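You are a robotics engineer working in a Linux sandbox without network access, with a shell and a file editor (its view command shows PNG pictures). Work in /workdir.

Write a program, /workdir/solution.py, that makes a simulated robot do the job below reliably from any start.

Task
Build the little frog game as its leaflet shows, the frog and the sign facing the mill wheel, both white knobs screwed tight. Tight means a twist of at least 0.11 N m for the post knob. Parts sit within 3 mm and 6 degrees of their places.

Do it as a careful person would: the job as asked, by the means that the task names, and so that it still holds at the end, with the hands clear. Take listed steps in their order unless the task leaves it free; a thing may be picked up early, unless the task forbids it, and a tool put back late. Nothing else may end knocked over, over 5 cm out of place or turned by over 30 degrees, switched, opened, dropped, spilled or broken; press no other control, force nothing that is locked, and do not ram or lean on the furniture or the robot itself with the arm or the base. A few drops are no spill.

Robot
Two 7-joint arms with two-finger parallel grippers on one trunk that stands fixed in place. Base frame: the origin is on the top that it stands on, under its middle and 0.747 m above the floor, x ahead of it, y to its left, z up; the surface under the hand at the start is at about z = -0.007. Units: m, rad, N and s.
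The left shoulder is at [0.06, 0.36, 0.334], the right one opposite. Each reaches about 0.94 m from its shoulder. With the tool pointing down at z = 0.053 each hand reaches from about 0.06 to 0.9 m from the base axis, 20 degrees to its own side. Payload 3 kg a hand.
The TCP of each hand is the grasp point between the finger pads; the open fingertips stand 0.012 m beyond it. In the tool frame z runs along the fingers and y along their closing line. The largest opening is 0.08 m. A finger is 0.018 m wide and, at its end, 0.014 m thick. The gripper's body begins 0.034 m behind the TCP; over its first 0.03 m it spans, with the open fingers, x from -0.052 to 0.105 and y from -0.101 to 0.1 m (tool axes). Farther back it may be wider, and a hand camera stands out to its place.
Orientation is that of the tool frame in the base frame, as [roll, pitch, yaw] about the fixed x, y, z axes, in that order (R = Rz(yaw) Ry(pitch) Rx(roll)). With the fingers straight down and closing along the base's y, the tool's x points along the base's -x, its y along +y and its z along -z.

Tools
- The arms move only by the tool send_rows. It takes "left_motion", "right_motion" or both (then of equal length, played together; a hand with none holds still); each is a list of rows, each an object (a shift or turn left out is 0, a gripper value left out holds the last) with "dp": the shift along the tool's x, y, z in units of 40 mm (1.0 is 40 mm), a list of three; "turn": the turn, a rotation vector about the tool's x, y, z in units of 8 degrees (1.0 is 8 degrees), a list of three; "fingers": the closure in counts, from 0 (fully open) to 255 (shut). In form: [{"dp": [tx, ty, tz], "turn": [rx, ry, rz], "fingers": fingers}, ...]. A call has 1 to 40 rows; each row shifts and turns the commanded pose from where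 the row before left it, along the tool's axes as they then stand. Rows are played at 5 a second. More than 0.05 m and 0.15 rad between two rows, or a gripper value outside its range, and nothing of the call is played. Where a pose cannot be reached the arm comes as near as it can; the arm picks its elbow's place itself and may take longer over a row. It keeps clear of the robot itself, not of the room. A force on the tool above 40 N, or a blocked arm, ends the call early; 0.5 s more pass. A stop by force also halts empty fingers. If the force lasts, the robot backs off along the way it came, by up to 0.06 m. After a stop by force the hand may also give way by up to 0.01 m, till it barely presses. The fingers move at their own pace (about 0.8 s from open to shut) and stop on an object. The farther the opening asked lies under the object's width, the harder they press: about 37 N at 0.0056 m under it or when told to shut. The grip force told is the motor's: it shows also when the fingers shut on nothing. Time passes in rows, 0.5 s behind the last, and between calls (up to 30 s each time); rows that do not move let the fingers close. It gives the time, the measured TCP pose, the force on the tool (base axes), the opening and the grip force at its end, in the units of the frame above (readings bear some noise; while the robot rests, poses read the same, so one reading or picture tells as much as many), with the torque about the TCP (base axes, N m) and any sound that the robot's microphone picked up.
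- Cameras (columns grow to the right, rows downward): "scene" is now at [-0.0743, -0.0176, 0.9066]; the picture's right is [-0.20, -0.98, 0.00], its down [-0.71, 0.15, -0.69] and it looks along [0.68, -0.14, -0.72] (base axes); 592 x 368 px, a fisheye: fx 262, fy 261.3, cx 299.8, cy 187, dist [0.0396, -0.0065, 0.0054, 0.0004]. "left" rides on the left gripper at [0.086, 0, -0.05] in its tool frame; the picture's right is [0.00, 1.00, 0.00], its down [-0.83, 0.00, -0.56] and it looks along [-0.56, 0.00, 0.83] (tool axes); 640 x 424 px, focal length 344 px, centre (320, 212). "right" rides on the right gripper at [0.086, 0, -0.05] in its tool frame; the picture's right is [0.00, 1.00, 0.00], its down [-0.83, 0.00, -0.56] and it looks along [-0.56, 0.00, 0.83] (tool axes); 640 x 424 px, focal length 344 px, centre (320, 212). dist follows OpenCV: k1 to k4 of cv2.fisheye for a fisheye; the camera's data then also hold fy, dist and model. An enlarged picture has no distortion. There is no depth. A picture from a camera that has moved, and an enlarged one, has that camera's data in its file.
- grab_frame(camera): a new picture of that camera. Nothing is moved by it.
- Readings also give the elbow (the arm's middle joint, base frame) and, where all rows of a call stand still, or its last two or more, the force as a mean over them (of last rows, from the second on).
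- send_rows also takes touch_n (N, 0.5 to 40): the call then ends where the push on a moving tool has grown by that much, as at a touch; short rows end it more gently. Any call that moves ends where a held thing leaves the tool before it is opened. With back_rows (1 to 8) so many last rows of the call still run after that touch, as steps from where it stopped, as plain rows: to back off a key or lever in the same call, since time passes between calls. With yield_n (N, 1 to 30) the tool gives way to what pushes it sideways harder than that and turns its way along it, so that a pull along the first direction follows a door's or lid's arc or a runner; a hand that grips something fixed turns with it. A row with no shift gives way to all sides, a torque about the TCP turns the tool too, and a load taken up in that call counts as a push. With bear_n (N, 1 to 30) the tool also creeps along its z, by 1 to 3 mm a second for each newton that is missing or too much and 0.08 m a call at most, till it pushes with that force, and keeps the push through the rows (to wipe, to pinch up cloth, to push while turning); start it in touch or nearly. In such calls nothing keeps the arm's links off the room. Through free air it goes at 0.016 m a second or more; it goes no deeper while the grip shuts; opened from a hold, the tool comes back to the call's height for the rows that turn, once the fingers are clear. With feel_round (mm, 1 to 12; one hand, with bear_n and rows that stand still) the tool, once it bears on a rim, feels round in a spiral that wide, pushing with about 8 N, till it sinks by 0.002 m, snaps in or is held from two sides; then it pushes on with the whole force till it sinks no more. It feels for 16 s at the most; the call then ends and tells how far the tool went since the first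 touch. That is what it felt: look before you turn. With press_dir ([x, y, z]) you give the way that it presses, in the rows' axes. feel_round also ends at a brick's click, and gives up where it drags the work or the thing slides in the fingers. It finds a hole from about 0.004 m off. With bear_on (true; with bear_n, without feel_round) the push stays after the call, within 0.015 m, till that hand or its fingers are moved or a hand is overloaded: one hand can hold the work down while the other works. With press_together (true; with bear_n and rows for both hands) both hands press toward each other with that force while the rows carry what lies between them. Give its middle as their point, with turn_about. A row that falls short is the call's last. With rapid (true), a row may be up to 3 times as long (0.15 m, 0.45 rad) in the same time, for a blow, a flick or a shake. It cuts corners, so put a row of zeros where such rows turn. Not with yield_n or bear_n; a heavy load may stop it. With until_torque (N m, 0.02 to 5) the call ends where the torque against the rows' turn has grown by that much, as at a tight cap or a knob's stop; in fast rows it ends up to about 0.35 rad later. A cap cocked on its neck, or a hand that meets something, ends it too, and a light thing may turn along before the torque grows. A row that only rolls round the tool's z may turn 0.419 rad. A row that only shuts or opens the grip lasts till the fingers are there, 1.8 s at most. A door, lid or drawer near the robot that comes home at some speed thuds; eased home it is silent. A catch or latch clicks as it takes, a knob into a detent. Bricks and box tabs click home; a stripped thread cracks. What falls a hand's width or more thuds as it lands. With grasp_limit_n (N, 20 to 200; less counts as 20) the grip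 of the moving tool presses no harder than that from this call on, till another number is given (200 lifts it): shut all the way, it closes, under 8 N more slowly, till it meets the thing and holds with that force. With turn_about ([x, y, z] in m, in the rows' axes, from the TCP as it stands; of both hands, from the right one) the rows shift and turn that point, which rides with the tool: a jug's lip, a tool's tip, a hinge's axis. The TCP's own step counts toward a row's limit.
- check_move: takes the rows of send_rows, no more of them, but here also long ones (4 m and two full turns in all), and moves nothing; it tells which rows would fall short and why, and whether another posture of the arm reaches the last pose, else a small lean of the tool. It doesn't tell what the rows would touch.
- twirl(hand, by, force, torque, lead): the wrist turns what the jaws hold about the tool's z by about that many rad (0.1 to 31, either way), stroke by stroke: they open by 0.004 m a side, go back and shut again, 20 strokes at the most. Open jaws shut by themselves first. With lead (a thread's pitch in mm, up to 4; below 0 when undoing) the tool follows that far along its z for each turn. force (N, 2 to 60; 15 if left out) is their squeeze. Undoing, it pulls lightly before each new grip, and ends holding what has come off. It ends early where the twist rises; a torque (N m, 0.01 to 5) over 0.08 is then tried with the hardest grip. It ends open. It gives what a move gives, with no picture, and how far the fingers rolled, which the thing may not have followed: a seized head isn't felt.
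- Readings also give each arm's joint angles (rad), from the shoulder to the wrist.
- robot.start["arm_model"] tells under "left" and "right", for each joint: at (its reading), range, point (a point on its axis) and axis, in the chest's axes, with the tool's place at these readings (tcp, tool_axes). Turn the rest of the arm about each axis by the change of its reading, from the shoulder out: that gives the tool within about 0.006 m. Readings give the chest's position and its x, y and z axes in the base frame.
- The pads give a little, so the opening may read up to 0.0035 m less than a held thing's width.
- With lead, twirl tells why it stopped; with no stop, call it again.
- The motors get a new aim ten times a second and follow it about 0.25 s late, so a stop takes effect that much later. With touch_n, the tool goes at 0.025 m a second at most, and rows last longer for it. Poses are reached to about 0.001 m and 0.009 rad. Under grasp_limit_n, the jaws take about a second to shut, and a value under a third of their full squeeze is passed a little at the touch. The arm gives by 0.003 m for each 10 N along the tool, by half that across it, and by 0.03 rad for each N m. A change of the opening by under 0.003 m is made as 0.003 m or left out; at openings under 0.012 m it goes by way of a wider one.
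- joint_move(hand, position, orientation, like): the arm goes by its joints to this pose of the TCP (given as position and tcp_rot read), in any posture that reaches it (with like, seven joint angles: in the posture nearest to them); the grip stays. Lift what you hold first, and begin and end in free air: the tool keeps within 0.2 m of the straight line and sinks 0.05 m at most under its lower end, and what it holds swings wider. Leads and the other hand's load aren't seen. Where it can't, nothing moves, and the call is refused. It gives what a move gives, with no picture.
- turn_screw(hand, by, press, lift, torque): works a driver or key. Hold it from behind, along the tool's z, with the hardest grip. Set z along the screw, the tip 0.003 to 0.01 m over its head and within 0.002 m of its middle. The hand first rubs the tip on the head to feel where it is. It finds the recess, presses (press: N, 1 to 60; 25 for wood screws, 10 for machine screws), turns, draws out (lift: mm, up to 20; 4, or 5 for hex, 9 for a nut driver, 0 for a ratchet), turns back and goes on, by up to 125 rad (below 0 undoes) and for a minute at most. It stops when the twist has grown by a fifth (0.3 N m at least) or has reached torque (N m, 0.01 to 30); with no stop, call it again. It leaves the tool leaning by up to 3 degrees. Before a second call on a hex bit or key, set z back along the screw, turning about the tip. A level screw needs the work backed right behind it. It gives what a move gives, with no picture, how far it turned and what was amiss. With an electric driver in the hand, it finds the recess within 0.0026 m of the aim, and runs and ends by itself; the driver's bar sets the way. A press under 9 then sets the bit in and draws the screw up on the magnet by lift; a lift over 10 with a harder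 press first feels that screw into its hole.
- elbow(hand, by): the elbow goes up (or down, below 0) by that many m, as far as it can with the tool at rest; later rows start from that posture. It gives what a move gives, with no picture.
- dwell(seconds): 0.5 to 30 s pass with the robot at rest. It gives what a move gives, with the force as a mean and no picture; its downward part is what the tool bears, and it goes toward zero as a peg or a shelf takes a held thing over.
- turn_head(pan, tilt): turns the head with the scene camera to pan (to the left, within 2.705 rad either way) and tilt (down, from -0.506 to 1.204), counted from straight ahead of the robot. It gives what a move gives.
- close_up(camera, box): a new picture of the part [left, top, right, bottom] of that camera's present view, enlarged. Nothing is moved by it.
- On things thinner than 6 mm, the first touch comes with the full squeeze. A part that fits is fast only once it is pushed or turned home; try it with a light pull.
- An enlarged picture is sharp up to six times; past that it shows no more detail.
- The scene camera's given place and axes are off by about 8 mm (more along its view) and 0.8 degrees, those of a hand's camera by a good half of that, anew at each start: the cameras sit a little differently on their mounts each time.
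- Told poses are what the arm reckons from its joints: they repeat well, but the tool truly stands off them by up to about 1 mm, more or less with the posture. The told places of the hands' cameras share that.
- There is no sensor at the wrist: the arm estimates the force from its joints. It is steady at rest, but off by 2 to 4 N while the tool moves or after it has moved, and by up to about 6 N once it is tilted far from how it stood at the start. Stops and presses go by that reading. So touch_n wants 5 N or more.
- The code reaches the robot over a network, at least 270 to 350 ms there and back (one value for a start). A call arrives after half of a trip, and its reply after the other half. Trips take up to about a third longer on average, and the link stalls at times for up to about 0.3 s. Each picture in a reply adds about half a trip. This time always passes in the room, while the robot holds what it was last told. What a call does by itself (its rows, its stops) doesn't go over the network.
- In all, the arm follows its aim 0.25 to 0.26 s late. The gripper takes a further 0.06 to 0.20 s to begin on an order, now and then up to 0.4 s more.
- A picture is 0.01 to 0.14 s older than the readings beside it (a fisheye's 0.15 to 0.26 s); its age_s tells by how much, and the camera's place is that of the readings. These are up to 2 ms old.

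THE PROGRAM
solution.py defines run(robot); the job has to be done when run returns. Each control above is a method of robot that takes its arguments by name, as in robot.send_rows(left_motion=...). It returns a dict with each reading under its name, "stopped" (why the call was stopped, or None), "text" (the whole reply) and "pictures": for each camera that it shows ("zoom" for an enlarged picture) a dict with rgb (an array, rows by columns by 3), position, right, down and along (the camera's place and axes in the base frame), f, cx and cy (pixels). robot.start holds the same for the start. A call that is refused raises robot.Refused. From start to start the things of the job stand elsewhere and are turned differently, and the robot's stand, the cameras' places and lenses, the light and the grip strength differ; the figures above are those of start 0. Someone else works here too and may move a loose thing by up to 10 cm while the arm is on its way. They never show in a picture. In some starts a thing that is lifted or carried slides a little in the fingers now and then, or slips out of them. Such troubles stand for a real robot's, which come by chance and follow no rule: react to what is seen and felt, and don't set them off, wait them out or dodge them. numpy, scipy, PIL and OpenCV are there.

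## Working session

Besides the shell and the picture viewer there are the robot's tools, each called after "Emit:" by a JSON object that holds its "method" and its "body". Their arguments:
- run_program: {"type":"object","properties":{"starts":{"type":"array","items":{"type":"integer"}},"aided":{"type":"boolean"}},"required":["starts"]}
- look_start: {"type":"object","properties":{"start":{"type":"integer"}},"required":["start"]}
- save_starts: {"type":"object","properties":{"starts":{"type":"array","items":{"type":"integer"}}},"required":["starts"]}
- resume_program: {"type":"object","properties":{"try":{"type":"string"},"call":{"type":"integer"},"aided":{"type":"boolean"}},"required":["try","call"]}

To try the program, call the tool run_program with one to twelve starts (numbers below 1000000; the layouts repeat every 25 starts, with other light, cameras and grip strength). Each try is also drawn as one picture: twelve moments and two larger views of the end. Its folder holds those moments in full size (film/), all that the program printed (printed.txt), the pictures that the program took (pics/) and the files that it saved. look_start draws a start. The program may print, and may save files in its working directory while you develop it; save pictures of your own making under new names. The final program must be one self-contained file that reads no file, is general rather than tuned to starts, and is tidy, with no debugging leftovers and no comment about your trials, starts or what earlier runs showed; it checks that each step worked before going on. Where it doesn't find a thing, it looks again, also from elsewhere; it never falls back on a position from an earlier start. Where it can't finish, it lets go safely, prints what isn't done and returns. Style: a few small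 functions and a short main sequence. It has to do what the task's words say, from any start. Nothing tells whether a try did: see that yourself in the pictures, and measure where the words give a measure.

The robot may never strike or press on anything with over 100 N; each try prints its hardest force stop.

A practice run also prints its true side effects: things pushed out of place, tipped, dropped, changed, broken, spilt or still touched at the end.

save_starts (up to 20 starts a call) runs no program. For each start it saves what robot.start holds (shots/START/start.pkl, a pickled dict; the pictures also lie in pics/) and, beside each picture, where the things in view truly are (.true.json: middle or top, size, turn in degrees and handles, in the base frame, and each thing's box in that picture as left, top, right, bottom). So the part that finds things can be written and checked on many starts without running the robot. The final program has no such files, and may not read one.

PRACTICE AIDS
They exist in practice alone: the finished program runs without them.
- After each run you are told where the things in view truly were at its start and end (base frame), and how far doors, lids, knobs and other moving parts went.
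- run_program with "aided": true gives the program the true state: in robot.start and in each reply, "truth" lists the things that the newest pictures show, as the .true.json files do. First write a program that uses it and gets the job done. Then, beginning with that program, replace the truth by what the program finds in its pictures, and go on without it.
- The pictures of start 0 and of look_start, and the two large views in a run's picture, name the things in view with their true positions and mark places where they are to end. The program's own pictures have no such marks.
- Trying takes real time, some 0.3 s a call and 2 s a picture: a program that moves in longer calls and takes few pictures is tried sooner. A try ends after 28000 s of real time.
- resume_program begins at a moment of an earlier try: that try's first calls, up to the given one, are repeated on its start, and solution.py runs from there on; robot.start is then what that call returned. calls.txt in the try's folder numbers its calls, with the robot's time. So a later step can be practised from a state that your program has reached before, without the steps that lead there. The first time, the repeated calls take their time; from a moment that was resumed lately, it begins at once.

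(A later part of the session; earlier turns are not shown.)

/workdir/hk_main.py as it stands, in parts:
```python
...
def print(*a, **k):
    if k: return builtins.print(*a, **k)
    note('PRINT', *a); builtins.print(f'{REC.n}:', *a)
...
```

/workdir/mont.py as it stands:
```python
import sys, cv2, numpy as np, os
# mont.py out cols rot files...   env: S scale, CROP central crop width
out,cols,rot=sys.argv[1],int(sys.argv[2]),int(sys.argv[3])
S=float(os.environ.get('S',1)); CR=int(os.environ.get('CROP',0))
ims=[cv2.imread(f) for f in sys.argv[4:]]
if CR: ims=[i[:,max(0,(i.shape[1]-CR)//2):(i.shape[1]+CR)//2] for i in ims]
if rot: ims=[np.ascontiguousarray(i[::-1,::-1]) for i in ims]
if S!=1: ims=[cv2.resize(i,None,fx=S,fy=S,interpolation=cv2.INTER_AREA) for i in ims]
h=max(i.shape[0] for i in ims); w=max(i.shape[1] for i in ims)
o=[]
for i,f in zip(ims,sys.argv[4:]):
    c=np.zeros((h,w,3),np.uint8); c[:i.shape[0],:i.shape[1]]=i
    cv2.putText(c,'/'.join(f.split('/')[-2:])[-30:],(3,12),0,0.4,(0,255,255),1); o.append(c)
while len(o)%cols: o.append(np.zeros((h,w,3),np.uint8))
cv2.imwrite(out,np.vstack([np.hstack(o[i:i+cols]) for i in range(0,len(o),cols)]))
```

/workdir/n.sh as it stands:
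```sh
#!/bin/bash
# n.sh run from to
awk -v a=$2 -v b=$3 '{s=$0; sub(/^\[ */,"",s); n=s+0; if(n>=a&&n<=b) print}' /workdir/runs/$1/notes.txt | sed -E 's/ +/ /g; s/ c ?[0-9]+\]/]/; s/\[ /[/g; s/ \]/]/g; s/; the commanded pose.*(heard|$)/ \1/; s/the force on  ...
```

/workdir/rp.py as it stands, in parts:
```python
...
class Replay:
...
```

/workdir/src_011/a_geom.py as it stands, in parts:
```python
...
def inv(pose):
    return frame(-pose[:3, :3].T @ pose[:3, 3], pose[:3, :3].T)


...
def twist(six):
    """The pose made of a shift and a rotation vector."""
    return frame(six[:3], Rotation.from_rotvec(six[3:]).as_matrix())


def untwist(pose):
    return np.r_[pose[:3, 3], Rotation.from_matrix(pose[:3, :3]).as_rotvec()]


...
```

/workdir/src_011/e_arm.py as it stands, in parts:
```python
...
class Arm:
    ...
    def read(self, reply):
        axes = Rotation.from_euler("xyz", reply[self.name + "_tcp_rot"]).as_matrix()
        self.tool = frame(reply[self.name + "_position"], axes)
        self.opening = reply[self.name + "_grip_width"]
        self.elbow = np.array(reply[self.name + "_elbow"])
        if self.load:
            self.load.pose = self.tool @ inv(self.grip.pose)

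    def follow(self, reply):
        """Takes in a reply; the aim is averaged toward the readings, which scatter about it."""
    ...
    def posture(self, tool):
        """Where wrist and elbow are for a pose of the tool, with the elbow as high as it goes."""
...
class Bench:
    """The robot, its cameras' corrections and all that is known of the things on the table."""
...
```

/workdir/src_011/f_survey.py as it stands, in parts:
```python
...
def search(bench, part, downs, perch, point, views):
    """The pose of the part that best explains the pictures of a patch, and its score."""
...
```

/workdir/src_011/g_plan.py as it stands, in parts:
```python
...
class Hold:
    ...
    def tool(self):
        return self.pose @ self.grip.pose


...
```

View /workdir/runs/011_start3/film.png

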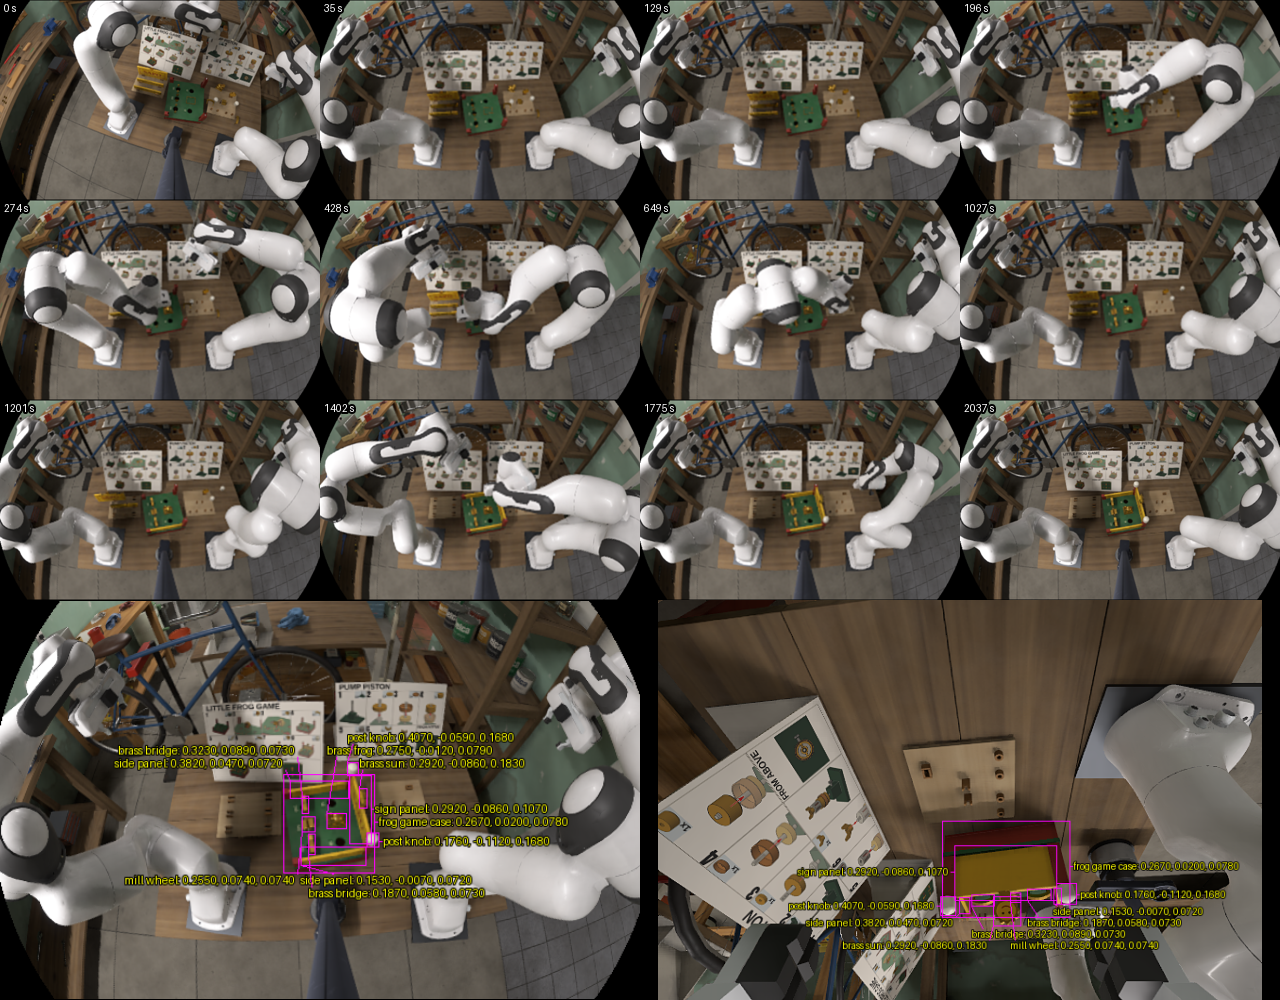

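```bash
cd /workdir && cat > why.py <<'E'
exec(open('rp.py').read())
for a in sys.argv[1:]:
    run,ns=a.split(':'); r=Replay(run)
    for n in map(int,ns.split(',')):
        e=r.log[n]; h=e[2].get('hand') or [k for k in e[2] if 'motion' in k][0].split('_')[0]; rep=e[3]
        ex=[l for l in rep['text'].splitlines() if not l.startswith(('left_','right_','time_s','chest','head','left joints allow','right joints allow'))]
        print(run,n,e[1],h,len(e[2].get(h+'_motion',[])),rep.get(h+'_position'),np.round(np.degrees(rep.get(h+'_tcp_rot',0))),rep.get(h+'_joint angles'),rep.get(h+'_elbow'),' '.join(ex)[:400])
E
python why.py 011_start3:171,291,609 011_start9:181,246
cat > st.py <<'E'
"""st.py runs...: one line per run"""
import sys,re
for run in sys.argv[1:]:
    o=[];L=open(f'/workdir/runs/{run.split("/")[-1]}/notes.txt').read().splitlines(); chk=[]; prev=''
    for l in L:
        m=re.match(r'\[ *(\d+) +\d+s c *(\d+)\] *(.*)',l)
        if not m: o.append(l[:100]); continue
        n,c,t=m.groups(); w=t.split()
        if w[0]=='SNAP': o.append(f'|{w[1]}@{n} {w[2][:4]}')
        elif w[0]=='TAKE': o.append(('L' if ' left ' in t else 'R')+t.split('lean ')[1].split()[0])
        elif w[0] in('ASIDE','LAY','DROP','NUDGE'): o.append(w[0])
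        elif w[0]=='lower' and float(w[1])>0: o[-1]+='+' if w[2]=='True' else 'x'
        elif w[0]=='PRINT': o.append('"'+' '.join(w[2:])[:45]+'"')
        elif w[0]=='sits':
            sc=re.search(r'\] ([-\d.]+) \d+ ?(LOST)?',t)
            if sc.group(2) or float(sc.group(1))<0.55: o.append(f'[{w[1][:4]}@{n} {sc.group(1)}{sc.group(2) or ""}]')
        elif w[0]=='meas':
            sc=re.search(r'\] ([-\d.]+) \d+ ?(LOST)?',t)
            if float(sc.group(1))<0.55: o.append(f'm{sc.group(1)}')
        elif w[0]=='stop:' and not re.search('as was asked|torque asked|left the tool',t): o.append(f'<{n} {t[6:70]}>')
    print(run.split('/')[-1],f'c{c}',' '.join(o))
E
python st.py runs/011_*
```

```text
011_start3 171 send_rows right 40 [0.2039, -0.0219, 0.1948] [-168.  -14.  -24.] [0.129, -1.1, 1.41, 2.834, 1.204, 0.843, -2.258] [-0.2239, -0.3151, 0.4891] right hand out of reach, approached as far as the arm can: row 32 (row 32: the arm would meet the robot's body; short by 0.004 m and 0.035 rad)
011_start3 291 send_rows left 27 [0.3553, -0.1779, 0.1235] [180. -16.  95.] [-1.477, -0.717, 2.48, 1.726, 0.342, 1.108, -0.606] [0.087, 0.099, 0.5289] 
011_start3 609 send_rows right 28 [0.3171, 0.2297, 0.1379] [180. -15.  97.] [0.396, 0.639, 0.756, 2.004, -0.583, 0.496, -3.337] [0.257, -0.216, 0.552] 
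011_start9 181 send_rows left 29 [0.2938, -0.2826, 0.1534] [180.   1.  86.] [0.653, 0.744, 0.688, 1.646, -0.557, 0.944, -0.096] [0.2362, 0.1599, 0.5238] 
011_start9 246 send_rows right 30 [0.2915, 0.3202, 0.1433] [-179.   -1.  -84.] [0.728, 0.887, 0.703, 1.435, -0.63, 1.059, -0.113] [0.2369, -0.1309, 0.485] 
011_start0 c211 |0@36 frog R0+ |1@78 mill L15+ |2@121 brid L1+ |3@164 brid L8 LAY |4@187 brid R30 L60+ |5@246 side R15+ |6@291 side ASIDE L0 |7@318 side R15+ |8@362 sign L0+ |9@405 sun R1+ |10@447 knob R22+ |11@494 knob R15x "frog game is built."
011_start3 c468 |0@36 frog R16 "the frog is not where it was seen." |1@53 frog R17+ |2@99 mill L15+ |3@143 brid R30 "the right hand was stopped on its way." LAY [mill@185 0.62LOST] |4@196 brid R1+ |5@241 brid L16 LAY |6@278 brid L16 "the left hand was stopped on its way." |7@303 brid L16 LAY |8@340 brid L16 LAY |9@379 brid R25 LAY |10@405 brid R26 L60+ |11@471 side ASIDE R8 |12@501 side R0x+ |13@558 side ASIDE L0 |14@592 side R15 "the right hand was stopped on its way." |15@626 side L30+ |16@676 sign L0+ |17@725 sun R0+ |18@772 knob L2 m0.53xx |19@835 knob R2x "frog game is built."
011_start9 c214 |0@36 frog R1x+ |1@87 mill L16+ |2@129 brid L1+ |3@172 brid L0 "the left hand was stopped on its way." |4@193 brid L1+ |5@235 side R1 "the right hand was stopped on its way." |6@261 side R1x+ |7@314 side ASIDE L0 |8@342 side R15+ |9@386 sign L0+ |10@431 sun R2+ |11@473 knob R1+ |12@520 knob R26+ "frog game is built."
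```

```bash
cd /workdir && cat > t2.py <<'E'
exec(open('rp.py').read())
for run in sys.argv[1:]:
    r=Replay(run); b=Bench(r); ne=0
    for n in sorted(r.log):
        _,name,kw,rep=r.log[n]
        if name=='twirl': a=b.arms[kw['hand']]; a.read(rep); a.aim=a.tool
        if name=='elbow':
            a=b.arms[kw['hand']]; e0=a.elbow; ok=a.follow(rep); ne+=1
            d=np.linalg.norm(a.posture(a.tool)[1]-a.elbow)
            if d>0.04 or not ok: print(n,'elbow',a.name,np.round(a.tool[:3,3],2),e0,a.elbow,np.round(a.posture(a.tool)[1],2),ok)
        if name!='send_rows': continue
        h=[k for k in kw if 'motion' in k][0]; a=b.arms[h.split('_')[0]]
        for row in kw[h]: a.aim=a.aim@twist(np.r_[np.multiply(row.get('dp',(0,0,0)),0.04),np.radians(row.get('turn',(0,0,0)))*8])
        aim=a.aim; ok=a.follow(rep); m=untwist(inv(aim)@a.tool)
        if (not ok or np.linalg.norm(m[:3])>1.8e-3 or 'reach' in rep['text']) and not rep['stopped']: print(n,a.name,len(kw[h]),np.round(m*1e3,1),np.round(a.tool[:3,3],2),rep['text'].split('as far as the arm can')[-1][:90] if 'reach' in rep['text'] else '')
    print('elbow calls',ne)
E
python t2.py 011_start3 011_start9
```

```text
6 left 18 [-1.9  0.2  1.9 -9.6  1.4 -6.9] [0.2  0.03 0.32] 
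14 left 20 [ 1.1 -0.6  1.9  6.  -5.1  1.8] [0.38 0.6  0.44] 
52 elbow right [ 0.38 -0.6   0.44] [-0.04 -0.41  0.64] [-0.03 -0.39  0.65] [ 0.02 -0.33  0.66] True
89 right 3 [ 0.7  0.1 -1.8 -0.9 -1.8 -1.1] [ 0.28 -0.01  0.08] 
90 right 1 [ 0.7  0.  -1.9 -0.3  0.4 -2.9] [ 0.28 -0.01  0.08] 
96 elbow left [0.38 0.6  0.44] [-0.06  0.45  0.62] [-0.02  0.39  0.65] [0.02 0.33 0.66] True
98 elbow right [ 0.38 -0.6   0.44] [-0.06 -0.45  0.62] [-0.02 -0.39  0.65] [ 0.02 -0.33  0.66] True
111 elbow left [ 0.33 -0.24  0.15] [0.25 0.18 0.54] [0.18 0.16 0.56] [0.14 0.14 0.56] True
141 elbow right [ 0.38 -0.6   0.44] [-0.03 -0.39  0.65] [-0.   -0.36  0.65] [ 0.02 -0.33  0.66] True
171 right 40 [  24.1   80.2  -42.6  -36.5 -193.6  625.1] [ 0.2  -0.02  0.19] : row 32 (row 32: the arm would meet the robot's body; short by 0.004 m and 0.035 rad)
rig
217 elbow right [0.19 0.06 0.12] [ 0.14 -0.27  0.64] [ 0.14 -0.27  0.64] [ 0.09 -0.26  0.64] True
233 right 5 [-0.1 -0.7 -2.5 -3.3  0.3 -1.1] [0.19 0.06 0.09] 
235 right 5 [ 0.2  1.1  2.2  2.2 -1.  -0. ] [0.19 0.06 0.15] 
240 right 24 [ 2.2 -0.9  2.4  1.9 -3.1  1.2] [ 0.38 -0.6   0.44] 
253 elbow left [ 0.36 -0.18  0.13] [0.02 0.07 0.48] [0.12 0.12 0.54] [0.17 0.14 0.55] True
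276 left 28 [-2.6 -3.8 -2.2 -6.1 -0.1 -2.1] [0.38 0.6  0.44] 
277 elbow left [0.38 0.6  0.44] [-0.05  0.64  0.45] [-0.07  0.46  0.62] [0.02 0.32 0.66] True
291 left 27 [ 0.5 -1.1  2.5  0.4  5.1 -1. ] [ 0.36 -0.18  0.12] 
292 left 27 [ 1.2  1.4  0.8  3.3 -3.1 -1.2] [0.38 0.6  0.44] 
293 elbow left [0.38 0.6  0.44] [-0.06  0.64  0.46] [-0.06  0.46  0.62] [0.02 0.33 0.66] True
314 left 31 [-0.2  1.5  1.1 -0.9 -2.9  2.9] [ 0.36 -0.18  0.12] 
315 elbow left [ 0.36 -0.18  0.12] [0.12 0.12 0.54] [0.12 0.12 0.54] [0.17 0.14 0.55] True
338 left 32 [ 2.4 -0.2  1.5 -0.6 -5.1 -0.2] [0.38 0.6  0.44] 
339 elbow left [0.38 0.6  0.44] [-0.08  0.54  0.57] [-0.07  0.47  0.61] [0.02 0.33 0.66] True
354 elbow left [ 0.35 -0.18  0.12] [0.09 0.1  0.53] [0.13 0.12 0.55] [0.17 0.14 0.55] True
377 left 28 [ 1.   1.   2.1 -0.3 -0.1  5.6] [0.38 0.6  0.44] 
378 elbow left [0.38 0.6  0.44] [-0.05  0.64  0.46] [-0.06  0.46  0.62] [0.02 0.33 0.66] True
422 elbow right [ 0.48 -0.41  0.11] [ 0.17 -0.21  0.6 ] [ 0.17 -0.28  0.63] [ 0.17 -0.37  0.64] True
430 elbow right [0.42 0.   0.22] [ 0.3  -0.55  0.46] [ 0.26 -0.48  0.56] [ 0.13 -0.31  0.65] True
435 elbow left [0.42 0.11 0.27] [0.12 0.53 0.61] [0.08 0.42 0.66] [0.05 0.36 0.66] True
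444 elbow right [ 0.38 -0.6   0.44] [-0.08 -0.54  0.56] [-0.06 -0.46  0.62] [ 0.02 -0.33  0.66] True
468 elbow right [ 0.38 -0.6   0.44] [-0.08 -0.54  0.57] [-0.06 -0.46  0.62] [ 0.02 -0.33  0.66] True
470 elbow left [0.38 0.6  0.44] [-0.08  0.54  0.57] [-0.07  0.47  0.61] [0.02 0.33 0.66] True
484 elbow right [ 0.37 -0.18  0.13] [ 0.12 -0.38  0.66] [ 0.12 -0.38  0.66] [ 0.09 -0.34  0.66] True
516 right 30 [ 0.2 -1.9  0.   5.4  0.7  6.9] [0.25 0.3  0.14] 
519 right 5 [ 0.1 -2.2 -0.   2.1 -2.7 -1. ] [0.26 0.3  0.08] 
521 right 14 [-0.2 -2.   0.3  0.6  4.   2.5] [0.25 0.29 0.03] 
549 right 20 [ 0.5 -0.2 -2.2 -1.  -0.7 -0.6] [0.15 0.   0.09] 
556 elbow left [0.38 0.6  0.44] [-0.08  0.54  0.57] [-0.06  0.46  0.62] [0.02 0.33 0.66] True
557 right 23 [-1.3  0.4 -1.7  0.5  3.9 -4.7] [ 0.38 -0.6   0.44] 
558 right 1 [-1.5  0.2 -1.3  2.   4.4 -6. ] [ 0.38 -0.6   0.44] 
574 elbow left [0.37 0.3  0.22] [0.01 0.53 0.61] [-0.02  0.42  0.65] [-0.03  0.38  0.65] True
582 elbow left [0.36 0.39 0.14] [0.03 0.49 0.63] [0.03 0.45 0.65] [0.04 0.36 0.66] True
591 elbow left [0.38 0.6  0.44] [-0.08  0.55  0.56] [-0.07  0.47  0.61] [0.02 0.33 0.66] True
607 right 1 [-1.6 -0.1 -1.1  1.8  3.9 -5.4] [ 0.38 -0.6   0.44] 
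609 right 28 [-1.1 -3.7  1.9 -1.8 -3.  -7.6] [0.32 0.23 0.14] 
610 right 28 [-0.8  1.3 -1.1  4.1 -3.1  2.2] [ 0.38 -0.6   0.44] 
643 left 17 [ 0.3 -1.6  1.6  1.4  7.7  5.2] [0.32 0.22 0.13] 
651 elbow left [0.38 0.07 0.15] [0.26 0.59 0.45] [0.21 0.42 0.62] [0.11 0.31 0.65] True
654 right 19 [-1.4 -0.2  1.4  4.1  3.8  1.9] [ 0.25 -0.03  0.34] 
667 left 20 [ 0.6 -0.1 -1.9 -2.9  2.9  2.1] [0.38 0.06 0.09] 
675 elbow left [0.38 0.6  0.44] [-0.08  0.53  0.57] [-0.06  0.46  0.62] [0.02 0.33 0.66] True
692 elbow left [0.36 0.39 0.22] [-0.06  0.55  0.57] [-0.06  0.44  0.63] [-0.05  0.35  0.64] True
724 elbow left [0.38 0.6  0.44] [-0.08  0.6   0.51] [-0.06  0.46  0.62] [0.02 0.33 0.66] True
746 elbow right [ 0.29 -0.09  0.23] [-0.11 -0.28  0.6 ] [-0.03 -0.35  0.65] [ 0.02 -0.41  0.66] True
762 right 5 [-0.6  0.1 -2.5 -4.2 -0.9 -1.4] [ 0.29 -0.09  0.2 ] 
764 right 5 [ 0.6 -0.4  1.8 -0.  -1.  -0. ] [ 0.29 -0.09  0.26] 
769 elbow left [0.38 0.6  0.44] [-0.08  0.55  0.56] [-0.06  0.46  0.62] [0.02 0.33 0.66] True
771 elbow right [ 0.38 -0.6   0.44] [-0.07 -0.48  0.61] [-0.02 -0.38  0.65] [ 0.02 -0.33  0.66] True
781 left 30 [-0.6  1.8 -0.8  4.8 -1.8 -2.6] [ 0.4  -0.33  0.14] 
782 elbow left [ 0.4  -0.33  0.14] [0.13 0.06 0.43] [0.15 0.07 0.45] [0.19 0.09 0.46] True
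819 elbow left [ 0.18 -0.11  0.23] [0.12 0.3  0.65] [0.12 0.3  0.65] [0.08 0.29 0.65] True
834 elbow left [0.38 0.6  0.44] [-0.07  0.63  0.48] [-0.07  0.47  0.61] [0.02 0.33 0.66] True
882 elbow left [0.38 0.6  0.44] [-0.08  0.55  0.56] [-0.06  0.47  0.61] [0.02 0.33 0.66] True
884 elbow right [ 0.38 -0.6   0.44] [-0.03 -0.4   0.65] [-0.01 -0.37  0.65] [ 0.02 -0.33  0.66] True
885 right 1 [ 0.3 -2.5  0.5  0.4 -2.5 -3.7] [ 0.38 -0.6   0.44] 
elbow calls 40
15 right 20 [-1.9  0.2 -0.1  2.6 -3.6  6.9] [0.29 0.05 0.33] 
77 right 2 [-0.2 -0.  -2.2  2.6  0.4 -1.6] [0.38 0.07 0.08] 
128 elbow left [0.38 0.6  0.44] [-0.06  0.46  0.62] [-0.01  0.37  0.65] [0.02 0.33 0.66] True
162 left 5 [-0.4  0.3 -2.2 -1.2 -1.5  2.1] [ 0.3  -0.01  0.09] 
163 left 1 [-0.5  0.3 -1.9 -1.1  0.6  0.9] [ 0.3  -0.01  0.09] 
169 elbow right [ 0.38 -0.6   0.44] [-0.   -0.36  0.65] [-0.   -0.36  0.65] [ 0.02 -0.33  0.66] True
181 left 29 [-1.1 -1.5 -2.4  1.8 -4.2  0.2] [ 0.29 -0.28  0.15] 
183 elbow left [0.38 0.6  0.44] [-0.01  0.37  0.65] [-0.01  0.37  0.65] [0.02 0.33 0.66] True
202 left 30 [-0.2  0.7 -1.8 -0.5 -7.7 -4.7] [ 0.3  -0.3   0.15] 
205 left 5 [-1.3  0.9 -2.  -1.6  2.  -4.3] [ 0.3  -0.3   0.09] 
226 left 5 [-0.3  0.4 -2.   2.9  3.6 -3.6] [0.28 0.11 0.09] 
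246 right 30 [0.9 0.2 2.4 3.5 7.7 3.9] [0.29 0.32 0.14] 
247 right 30 [ 2.2 -5.3  3.6 -6.7 -3.1 -4.7] [ 0.39 -0.6   0.44] 
248 elbow right [ 0.39 -0.6   0.44] [-0.   -0.36  0.66] [-0.   -0.36  0.66] [ 0.03 -0.33  0.66] True
273 elbow right [0.29 0.31 0.15] [ 0.24 -0.14  0.5 ] [ 0.22 -0.13  0.51] [ 0.15 -0.11  0.53] True
305 right 20 [-0.1  0.1 -2.2 -1.7  3.1  0.1] [ 0.34 -0.06  0.09] 
313 elbow right [ 0.38 -0.6   0.44] [-0.06 -0.47  0.62] [-0.01 -0.37  0.65] [ 0.02 -0.33  0.66] True
326 elbow left [0.41 0.34 0.22] [0.   0.31 0.65] [0.   0.31 0.65] [0.   0.36 0.66] True
354 elbow right [0.36 0.27 0.14] [ 0.23 -0.17  0.54] [ 0.21 -0.16  0.55] [ 0.17 -0.14  0.55] True
377 right 20 [-0.1  0.6 -2.3 -4.3 -5.3 -2.1] [0.3  0.18 0.09] 
378 right 1 [-0.1  0.5 -1.9 -3.9 -2.8 -1.9] [0.3  0.18 0.09] 
384 right 26 [-1.7 -1.  -0.2  1.6  1.9  0.2] [ 0.38 -0.6   0.44] 
386 right 1 [-1.1 -1.3 -0.7  1.4  2.4  0.4] [ 0.38 -0.6   0.44] 
405 elbow left [0.45 0.07 0.28] [0.07 0.3  0.65] [0.07 0.3  0.65] [0.09 0.34 0.66] True
422 left 9 [ 0.3  0.3 -1.8  1.6 -1.8  1.1] [0.45 0.07 0.16] 
429 elbow right [ 0.38 -0.6   0.44] [-0.01 -0.37  0.65] [-0.01 -0.37  0.65] [ 0.02 -0.33  0.66] True
447 right 17 [-0.8  1.4  1.3  2.8 -0.4 -1.1] [0.45 0.07 0.23] 
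448 elbow right [0.45 0.07 0.24] [ 0.19 -0.28  0.62] [ 0.19 -0.28  0.62] [ 0.16 -0.25  0.63] True
464 right 5 [ 0.2  0.5 -2.2  4.2  0.5 -1.8] [0.45 0.07 0.21] 
465 right 1 [ 0.2  0.2 -1.9  1.8 -1.5 -1.6] [0.45 0.07 0.21] 
471 right 22 [-0.7 -1.7 -1.1 -3.5  0.9  0.2] [ 0.38 -0.6   0.44] 
472 elbow right [ 0.38 -0.6   0.44] [-0.01 -0.37  0.65] [-0.01 -0.37  0.65] [ 0.02 -0.33  0.66] True
473 right 1 [-0.8 -1.5 -0.7 -2.9  2.5  0.2] [ 0.38 -0.6   0.44] 
535 elbow right [0.44 0.19 0.21] [ 0.25 -0.22  0.56] [ 0.23 -0.21  0.57] [ 0.18 -0.18  0.58] True
568 elbow left [0.38 0.6  0.44] [-0.    0.36  0.65] [-0.    0.36  0.65] [0.02 0.33 0.66] True
569 right 26 [ 0.6 -2.3 -0.4  0.7 -0.1 -3.7] [ 0.38 -0.6   0.44] 
571 right 1 [ 0.2 -2.  -0.2 -0.8 -0.1 -3.9] [ 0.38 -0.6   0.44] 
elbow calls 24
```

```bash
cd /workdir && ./n.sh 011_start3 44 62 | cut -c1-140; ./n.sh 011_start3 185 185;./n.sh 011_start3 783 820 | cut -c1-140; ./n.sh 011_start3 420 470 | cut -c1-140; cat > t2.py <<'E'
exec(open('rp.py').read())
r=Replay('011_start3'); print(r.start['arm_model']['left']['range'])
for s in r.snaps[::3]:
    n=s['n']
    while 'left_joint angles' not in r.log[n][3]: n-=1
    print(n,np.round(r.log[n][3]['left_joint angles'],1),np.round(r.log[n][3]['right_joint angles'],1))
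E
python t2.py
```

```text
[44 59s] TAKE frog right cost 1.3 grip [0. -2. 33.] [180. 0. 180.] lean 16 open 69
[48 140s] look [473.1 -186.4 -1.4] [-4.8 14.6 -13.9] ch [-0.2 0. -0.3] [0.3 -0.4 0.4] 0.8
[50 142s] look [473.7 -185.8 -0.9] [-4. 15.9 -9.9] ch [0.3 0.7 0.6] [-0.2 1. 4.] 0.03
[50 142s] PRINT Trouble: the frog is not where it was seen.
[53 150s] SNAP 1 frog
[62 150s] search frog 1 [0.48 -0.19] [531.5 -260.1 -6.8] [1. -1.7 2.5] 0.74
[62 150s] search frog 10 [0.48 -0.19] [531.5 -260.1 -6.8] [1. -1.7 2.5] 0.74
[185 362s] sits mill wheel [-0.1 0.3 -3.2] [12.4 -0.8 0.] 0.62 3 LOST
[783 1462s] look [401.7 -336.5 1.3] [0. 0. -114.5] ch [-0.3 -0.9 -0.2] [-1.7 1.5 -0.] 0.92
[785 1465s] look [401.9 -336.7 0.9] [-0. -0. -114.5] ch [0.1 0.3 -0.4] [-0. -0. 0.] 0.93
[788 1473s] held 0.0307
[788 1473s] GOAL [178.2 -113.1 151.9] [0. 0. -136.7]
[792 1482s] watch right [357.2 -325. 403.2] [180. 28. -49.9]
[795 1482s] meas [-0.6 1.3 30.9] [-0.6 0.3 -0.] ch [-0. 0.5 -0.5] [-0.4 0.1 -0.] 0.53 10 
[799 1486s] meas [-0.3 0.4 14.5] [0.1 -0.1 0.] ch [-0. -0.6 0.3] [0.3 0. 0.] 0.55 10 
[801 1491s] stop: row 4 (left hand): TOUCH 
[801 1491s] lower 7.0 False at [0.3 0.5 9.2] [0.1 -0.1 0.] F [-0.5, -0.3, 0.2]
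[804 1491s] meas [0.4 0.9 9.2] [-1.5 1.1 0.] ch [0. 0.4 -0.1] [-1.7 1.2 -0.] 0.64 10 
[808 1494s] meas [-0.9 -0. 14.3] [0.1 0.4 0.] ch [-0.6 -0.7 0.2] [0. 0.4 0.] 0.55 10 
[810 1500s] stop: row 4 (left hand): TOUCH 
[810 1500s] lower 7.0 False at [0.4 -0.8 6.4] [-0.1 -0.1 -0.1] F [-1.9, 0.8, -2.8]
[813 1500s] meas [0.1 -0.1 6.1] [-0.9 0.1 -0.1] ch [-0.3 0.7 -0.2] [-0.8 0.2 -0.] 0.65 10 
[423 855s] look [488.3 -423.8 -1.] [-90. -0.2 -159.] ch [-0.3 2.6 0.4] [3.6 1.5 -1.6] 0.87
[425 858s] look [488.3 -423.8 -1.] [-90.1 -0.2 -159.] ch [0.1 -0. 0.] [-0.1 -0.1 0.1] 0.96
[428 866s] held 0.0552
[430 878s] TAKE bridge left cost 2.7 grip [0. 0. 41.] [180. 0. 180.] lean 60 open 26
[436 888s] look [420.8 -17.7 196.3] [-59.3 -0.1 0.3] ch [0.2 0.5 0.2] [0.6 -0.4 -0.1] 0.93
[438 891s] look [420.8 -17.8 196.3] [-59.4 -0. 0.3] ch [-0. -0. -0.1] [-0.1 0. 0.1] 0.93
[444 906s] held 0.0137
[444 906s] GOAL [323.5 88.8 51.9] [0. 0. -166.7]
[448 921s] watch right [565.1 -49.2 306.9] [179.8 27.9 -30.1]
[451 921s] meas [-0.9 -0.5 31.9] [0. -0.1 0.4] ch [-0.3 -0.5 -1.] [-0.1 0.1 0.1] 0.93 1 
[455 924s] meas [-0.7 0.1 16.2] [0. 0.3 0.4] ch [-0.2 0.3 0.2] [0. 0.4 -0.] 0.92 1 
[457 929s] lower 7.5 True at [0.3 -0.7 8.3] [-0.1 0. 0.1] F [0.9, -1.9, -0.3]
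[460 929s] meas [0.2 -0.5 8.3] [-0.1 0.1 0.] ch [-0. 0.2 -0.] [0. 0.1 -0.] 0.88 1 
[461 933s] stop: row 5 (left hand): TOUCH 
[461 933s] lower -2.0 False at [-0. -0.3 -0.1] [-0.1 0.1 0.] F [-0.4, -2.0, 0.7]
[466 936s] sits bridge [0.4 -0.5 0.3] [-0. 0.1 0.] 0.96 1 
[[-2.86234, 2.86234], [-1.72788, 1.72788], [-2.86234, 2.86234], [0.10472, 3.03687], [-2.86234, 2.86234], [-0.57596, 3.12414], [-3.64774, 2.07694]]
23 [ 0.3 -0.6 -0.8  2.2 -0.2  1.5 -1.9] [ 0.1 -0.5 -0.7  2.2 -0.1  1.5 -2. ]
143 [-0.9 -0.4  0.1  2.2  0.2  1.5 -2.4] [-0.4 -0.4 -0.3  2.2  0.1  1.5 -2.2]
278 [-2.8  0.7  2.4  2.2 -0.2  1.5 -1.9] [-0.6 -0.4 -0.1  2.2  0.1  1.5 -2.3]
379 [-2.9  0.6  2.4  2.2 -0.2  1.5 -1.9] [-0.6 -0.4 -0.1  2.2  0.1  1.5 -2.3]
501 [-2.8  0.7  2.3  2.2 -0.3  1.5 -1.9] [-0.6 -0.4 -0.1  2.2  0.1  1.5 -2.3]
611 [-2.8  0.7  2.3  2.2 -0.3  1.5 -1.9] [-1.  -0.4  0.3  2.2  0.3  1.5 -2.4]
772 [-2.9  0.6  2.4  2.2 -0.2  1.5 -1.9] [-0.2 -0.5 -0.4  2.2  0.   1.5 -2.2]
```

```bash
cd /workdir && S=0.7 python mont.py v/a.png 1 0 runs/011_start3/d0799_m.jpg runs/011_start3/d0185_s.jpg; for s in 0 3 9; do ./n.sh 011_start$s 0 999 | grep sits | tail -10 | sed -E 's/.*sits ([a-z]+)[a-z ]*(\[[^]]*\]) \[[^]]*\] ([0-9.]+).*/\1 \2 \3/' | tr '\n' ';'; echo; done
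```

```text
frog [0. 0.2 -0.1] 0.76;mill [-0.2 -0.1 -2.2] 0.85;bridge [-0.3 0.2 0.2] 0.94;bridge [-0. 0.1 0.4] 0.88;side [0.1 0.5 0.3] 0.99;side [-0.4 -0.3 0.2] 0.99;sign [1.9 1. -0.7] 0.96;sun [-1.2 0.4 0.6] 0.89;knob [-0. 0.1 0.] 0.97;knob [-0.2 -0.2 0.2] 0.87;
frog [-0.4 0.2 -0.3] 0.75;mill [-0.1 -0.2 -2.] 0.83;bridge [0.1 -0.6 0.3] 0.97;bridge [0.3 -0.5 0.3] 0.97;side [0. 0.6 0.] 0.98;side [-1.3 0. 0.] 0.97;sign [-0.2 0.5 0.] 0.98;sun [0.2 0.5 0.1] 0.93;knob [-0.1 0. -0.] 0.87;knob [0. 0.1 0.1] 0.96;
frog [-0.3 0.6 -0.1] 0.78;mill [0.2 0.4 -2.] 0.95;bridge [0.4 0.1 0.6] 0.94;bridge [0.3 -0. 0.4] 0.93;side [-0. 0.4 0.1] 0.97;side [-0.2 0.5 -0.1] 0.98;sign [0.3 -0.2 -0.4] 0.91;sun [0.1 -0.4 0.3] 0.93;knob [-0.1 -0.3 0.] 0.95;knob [-0.2 0.1 0.1] 0.93;
```

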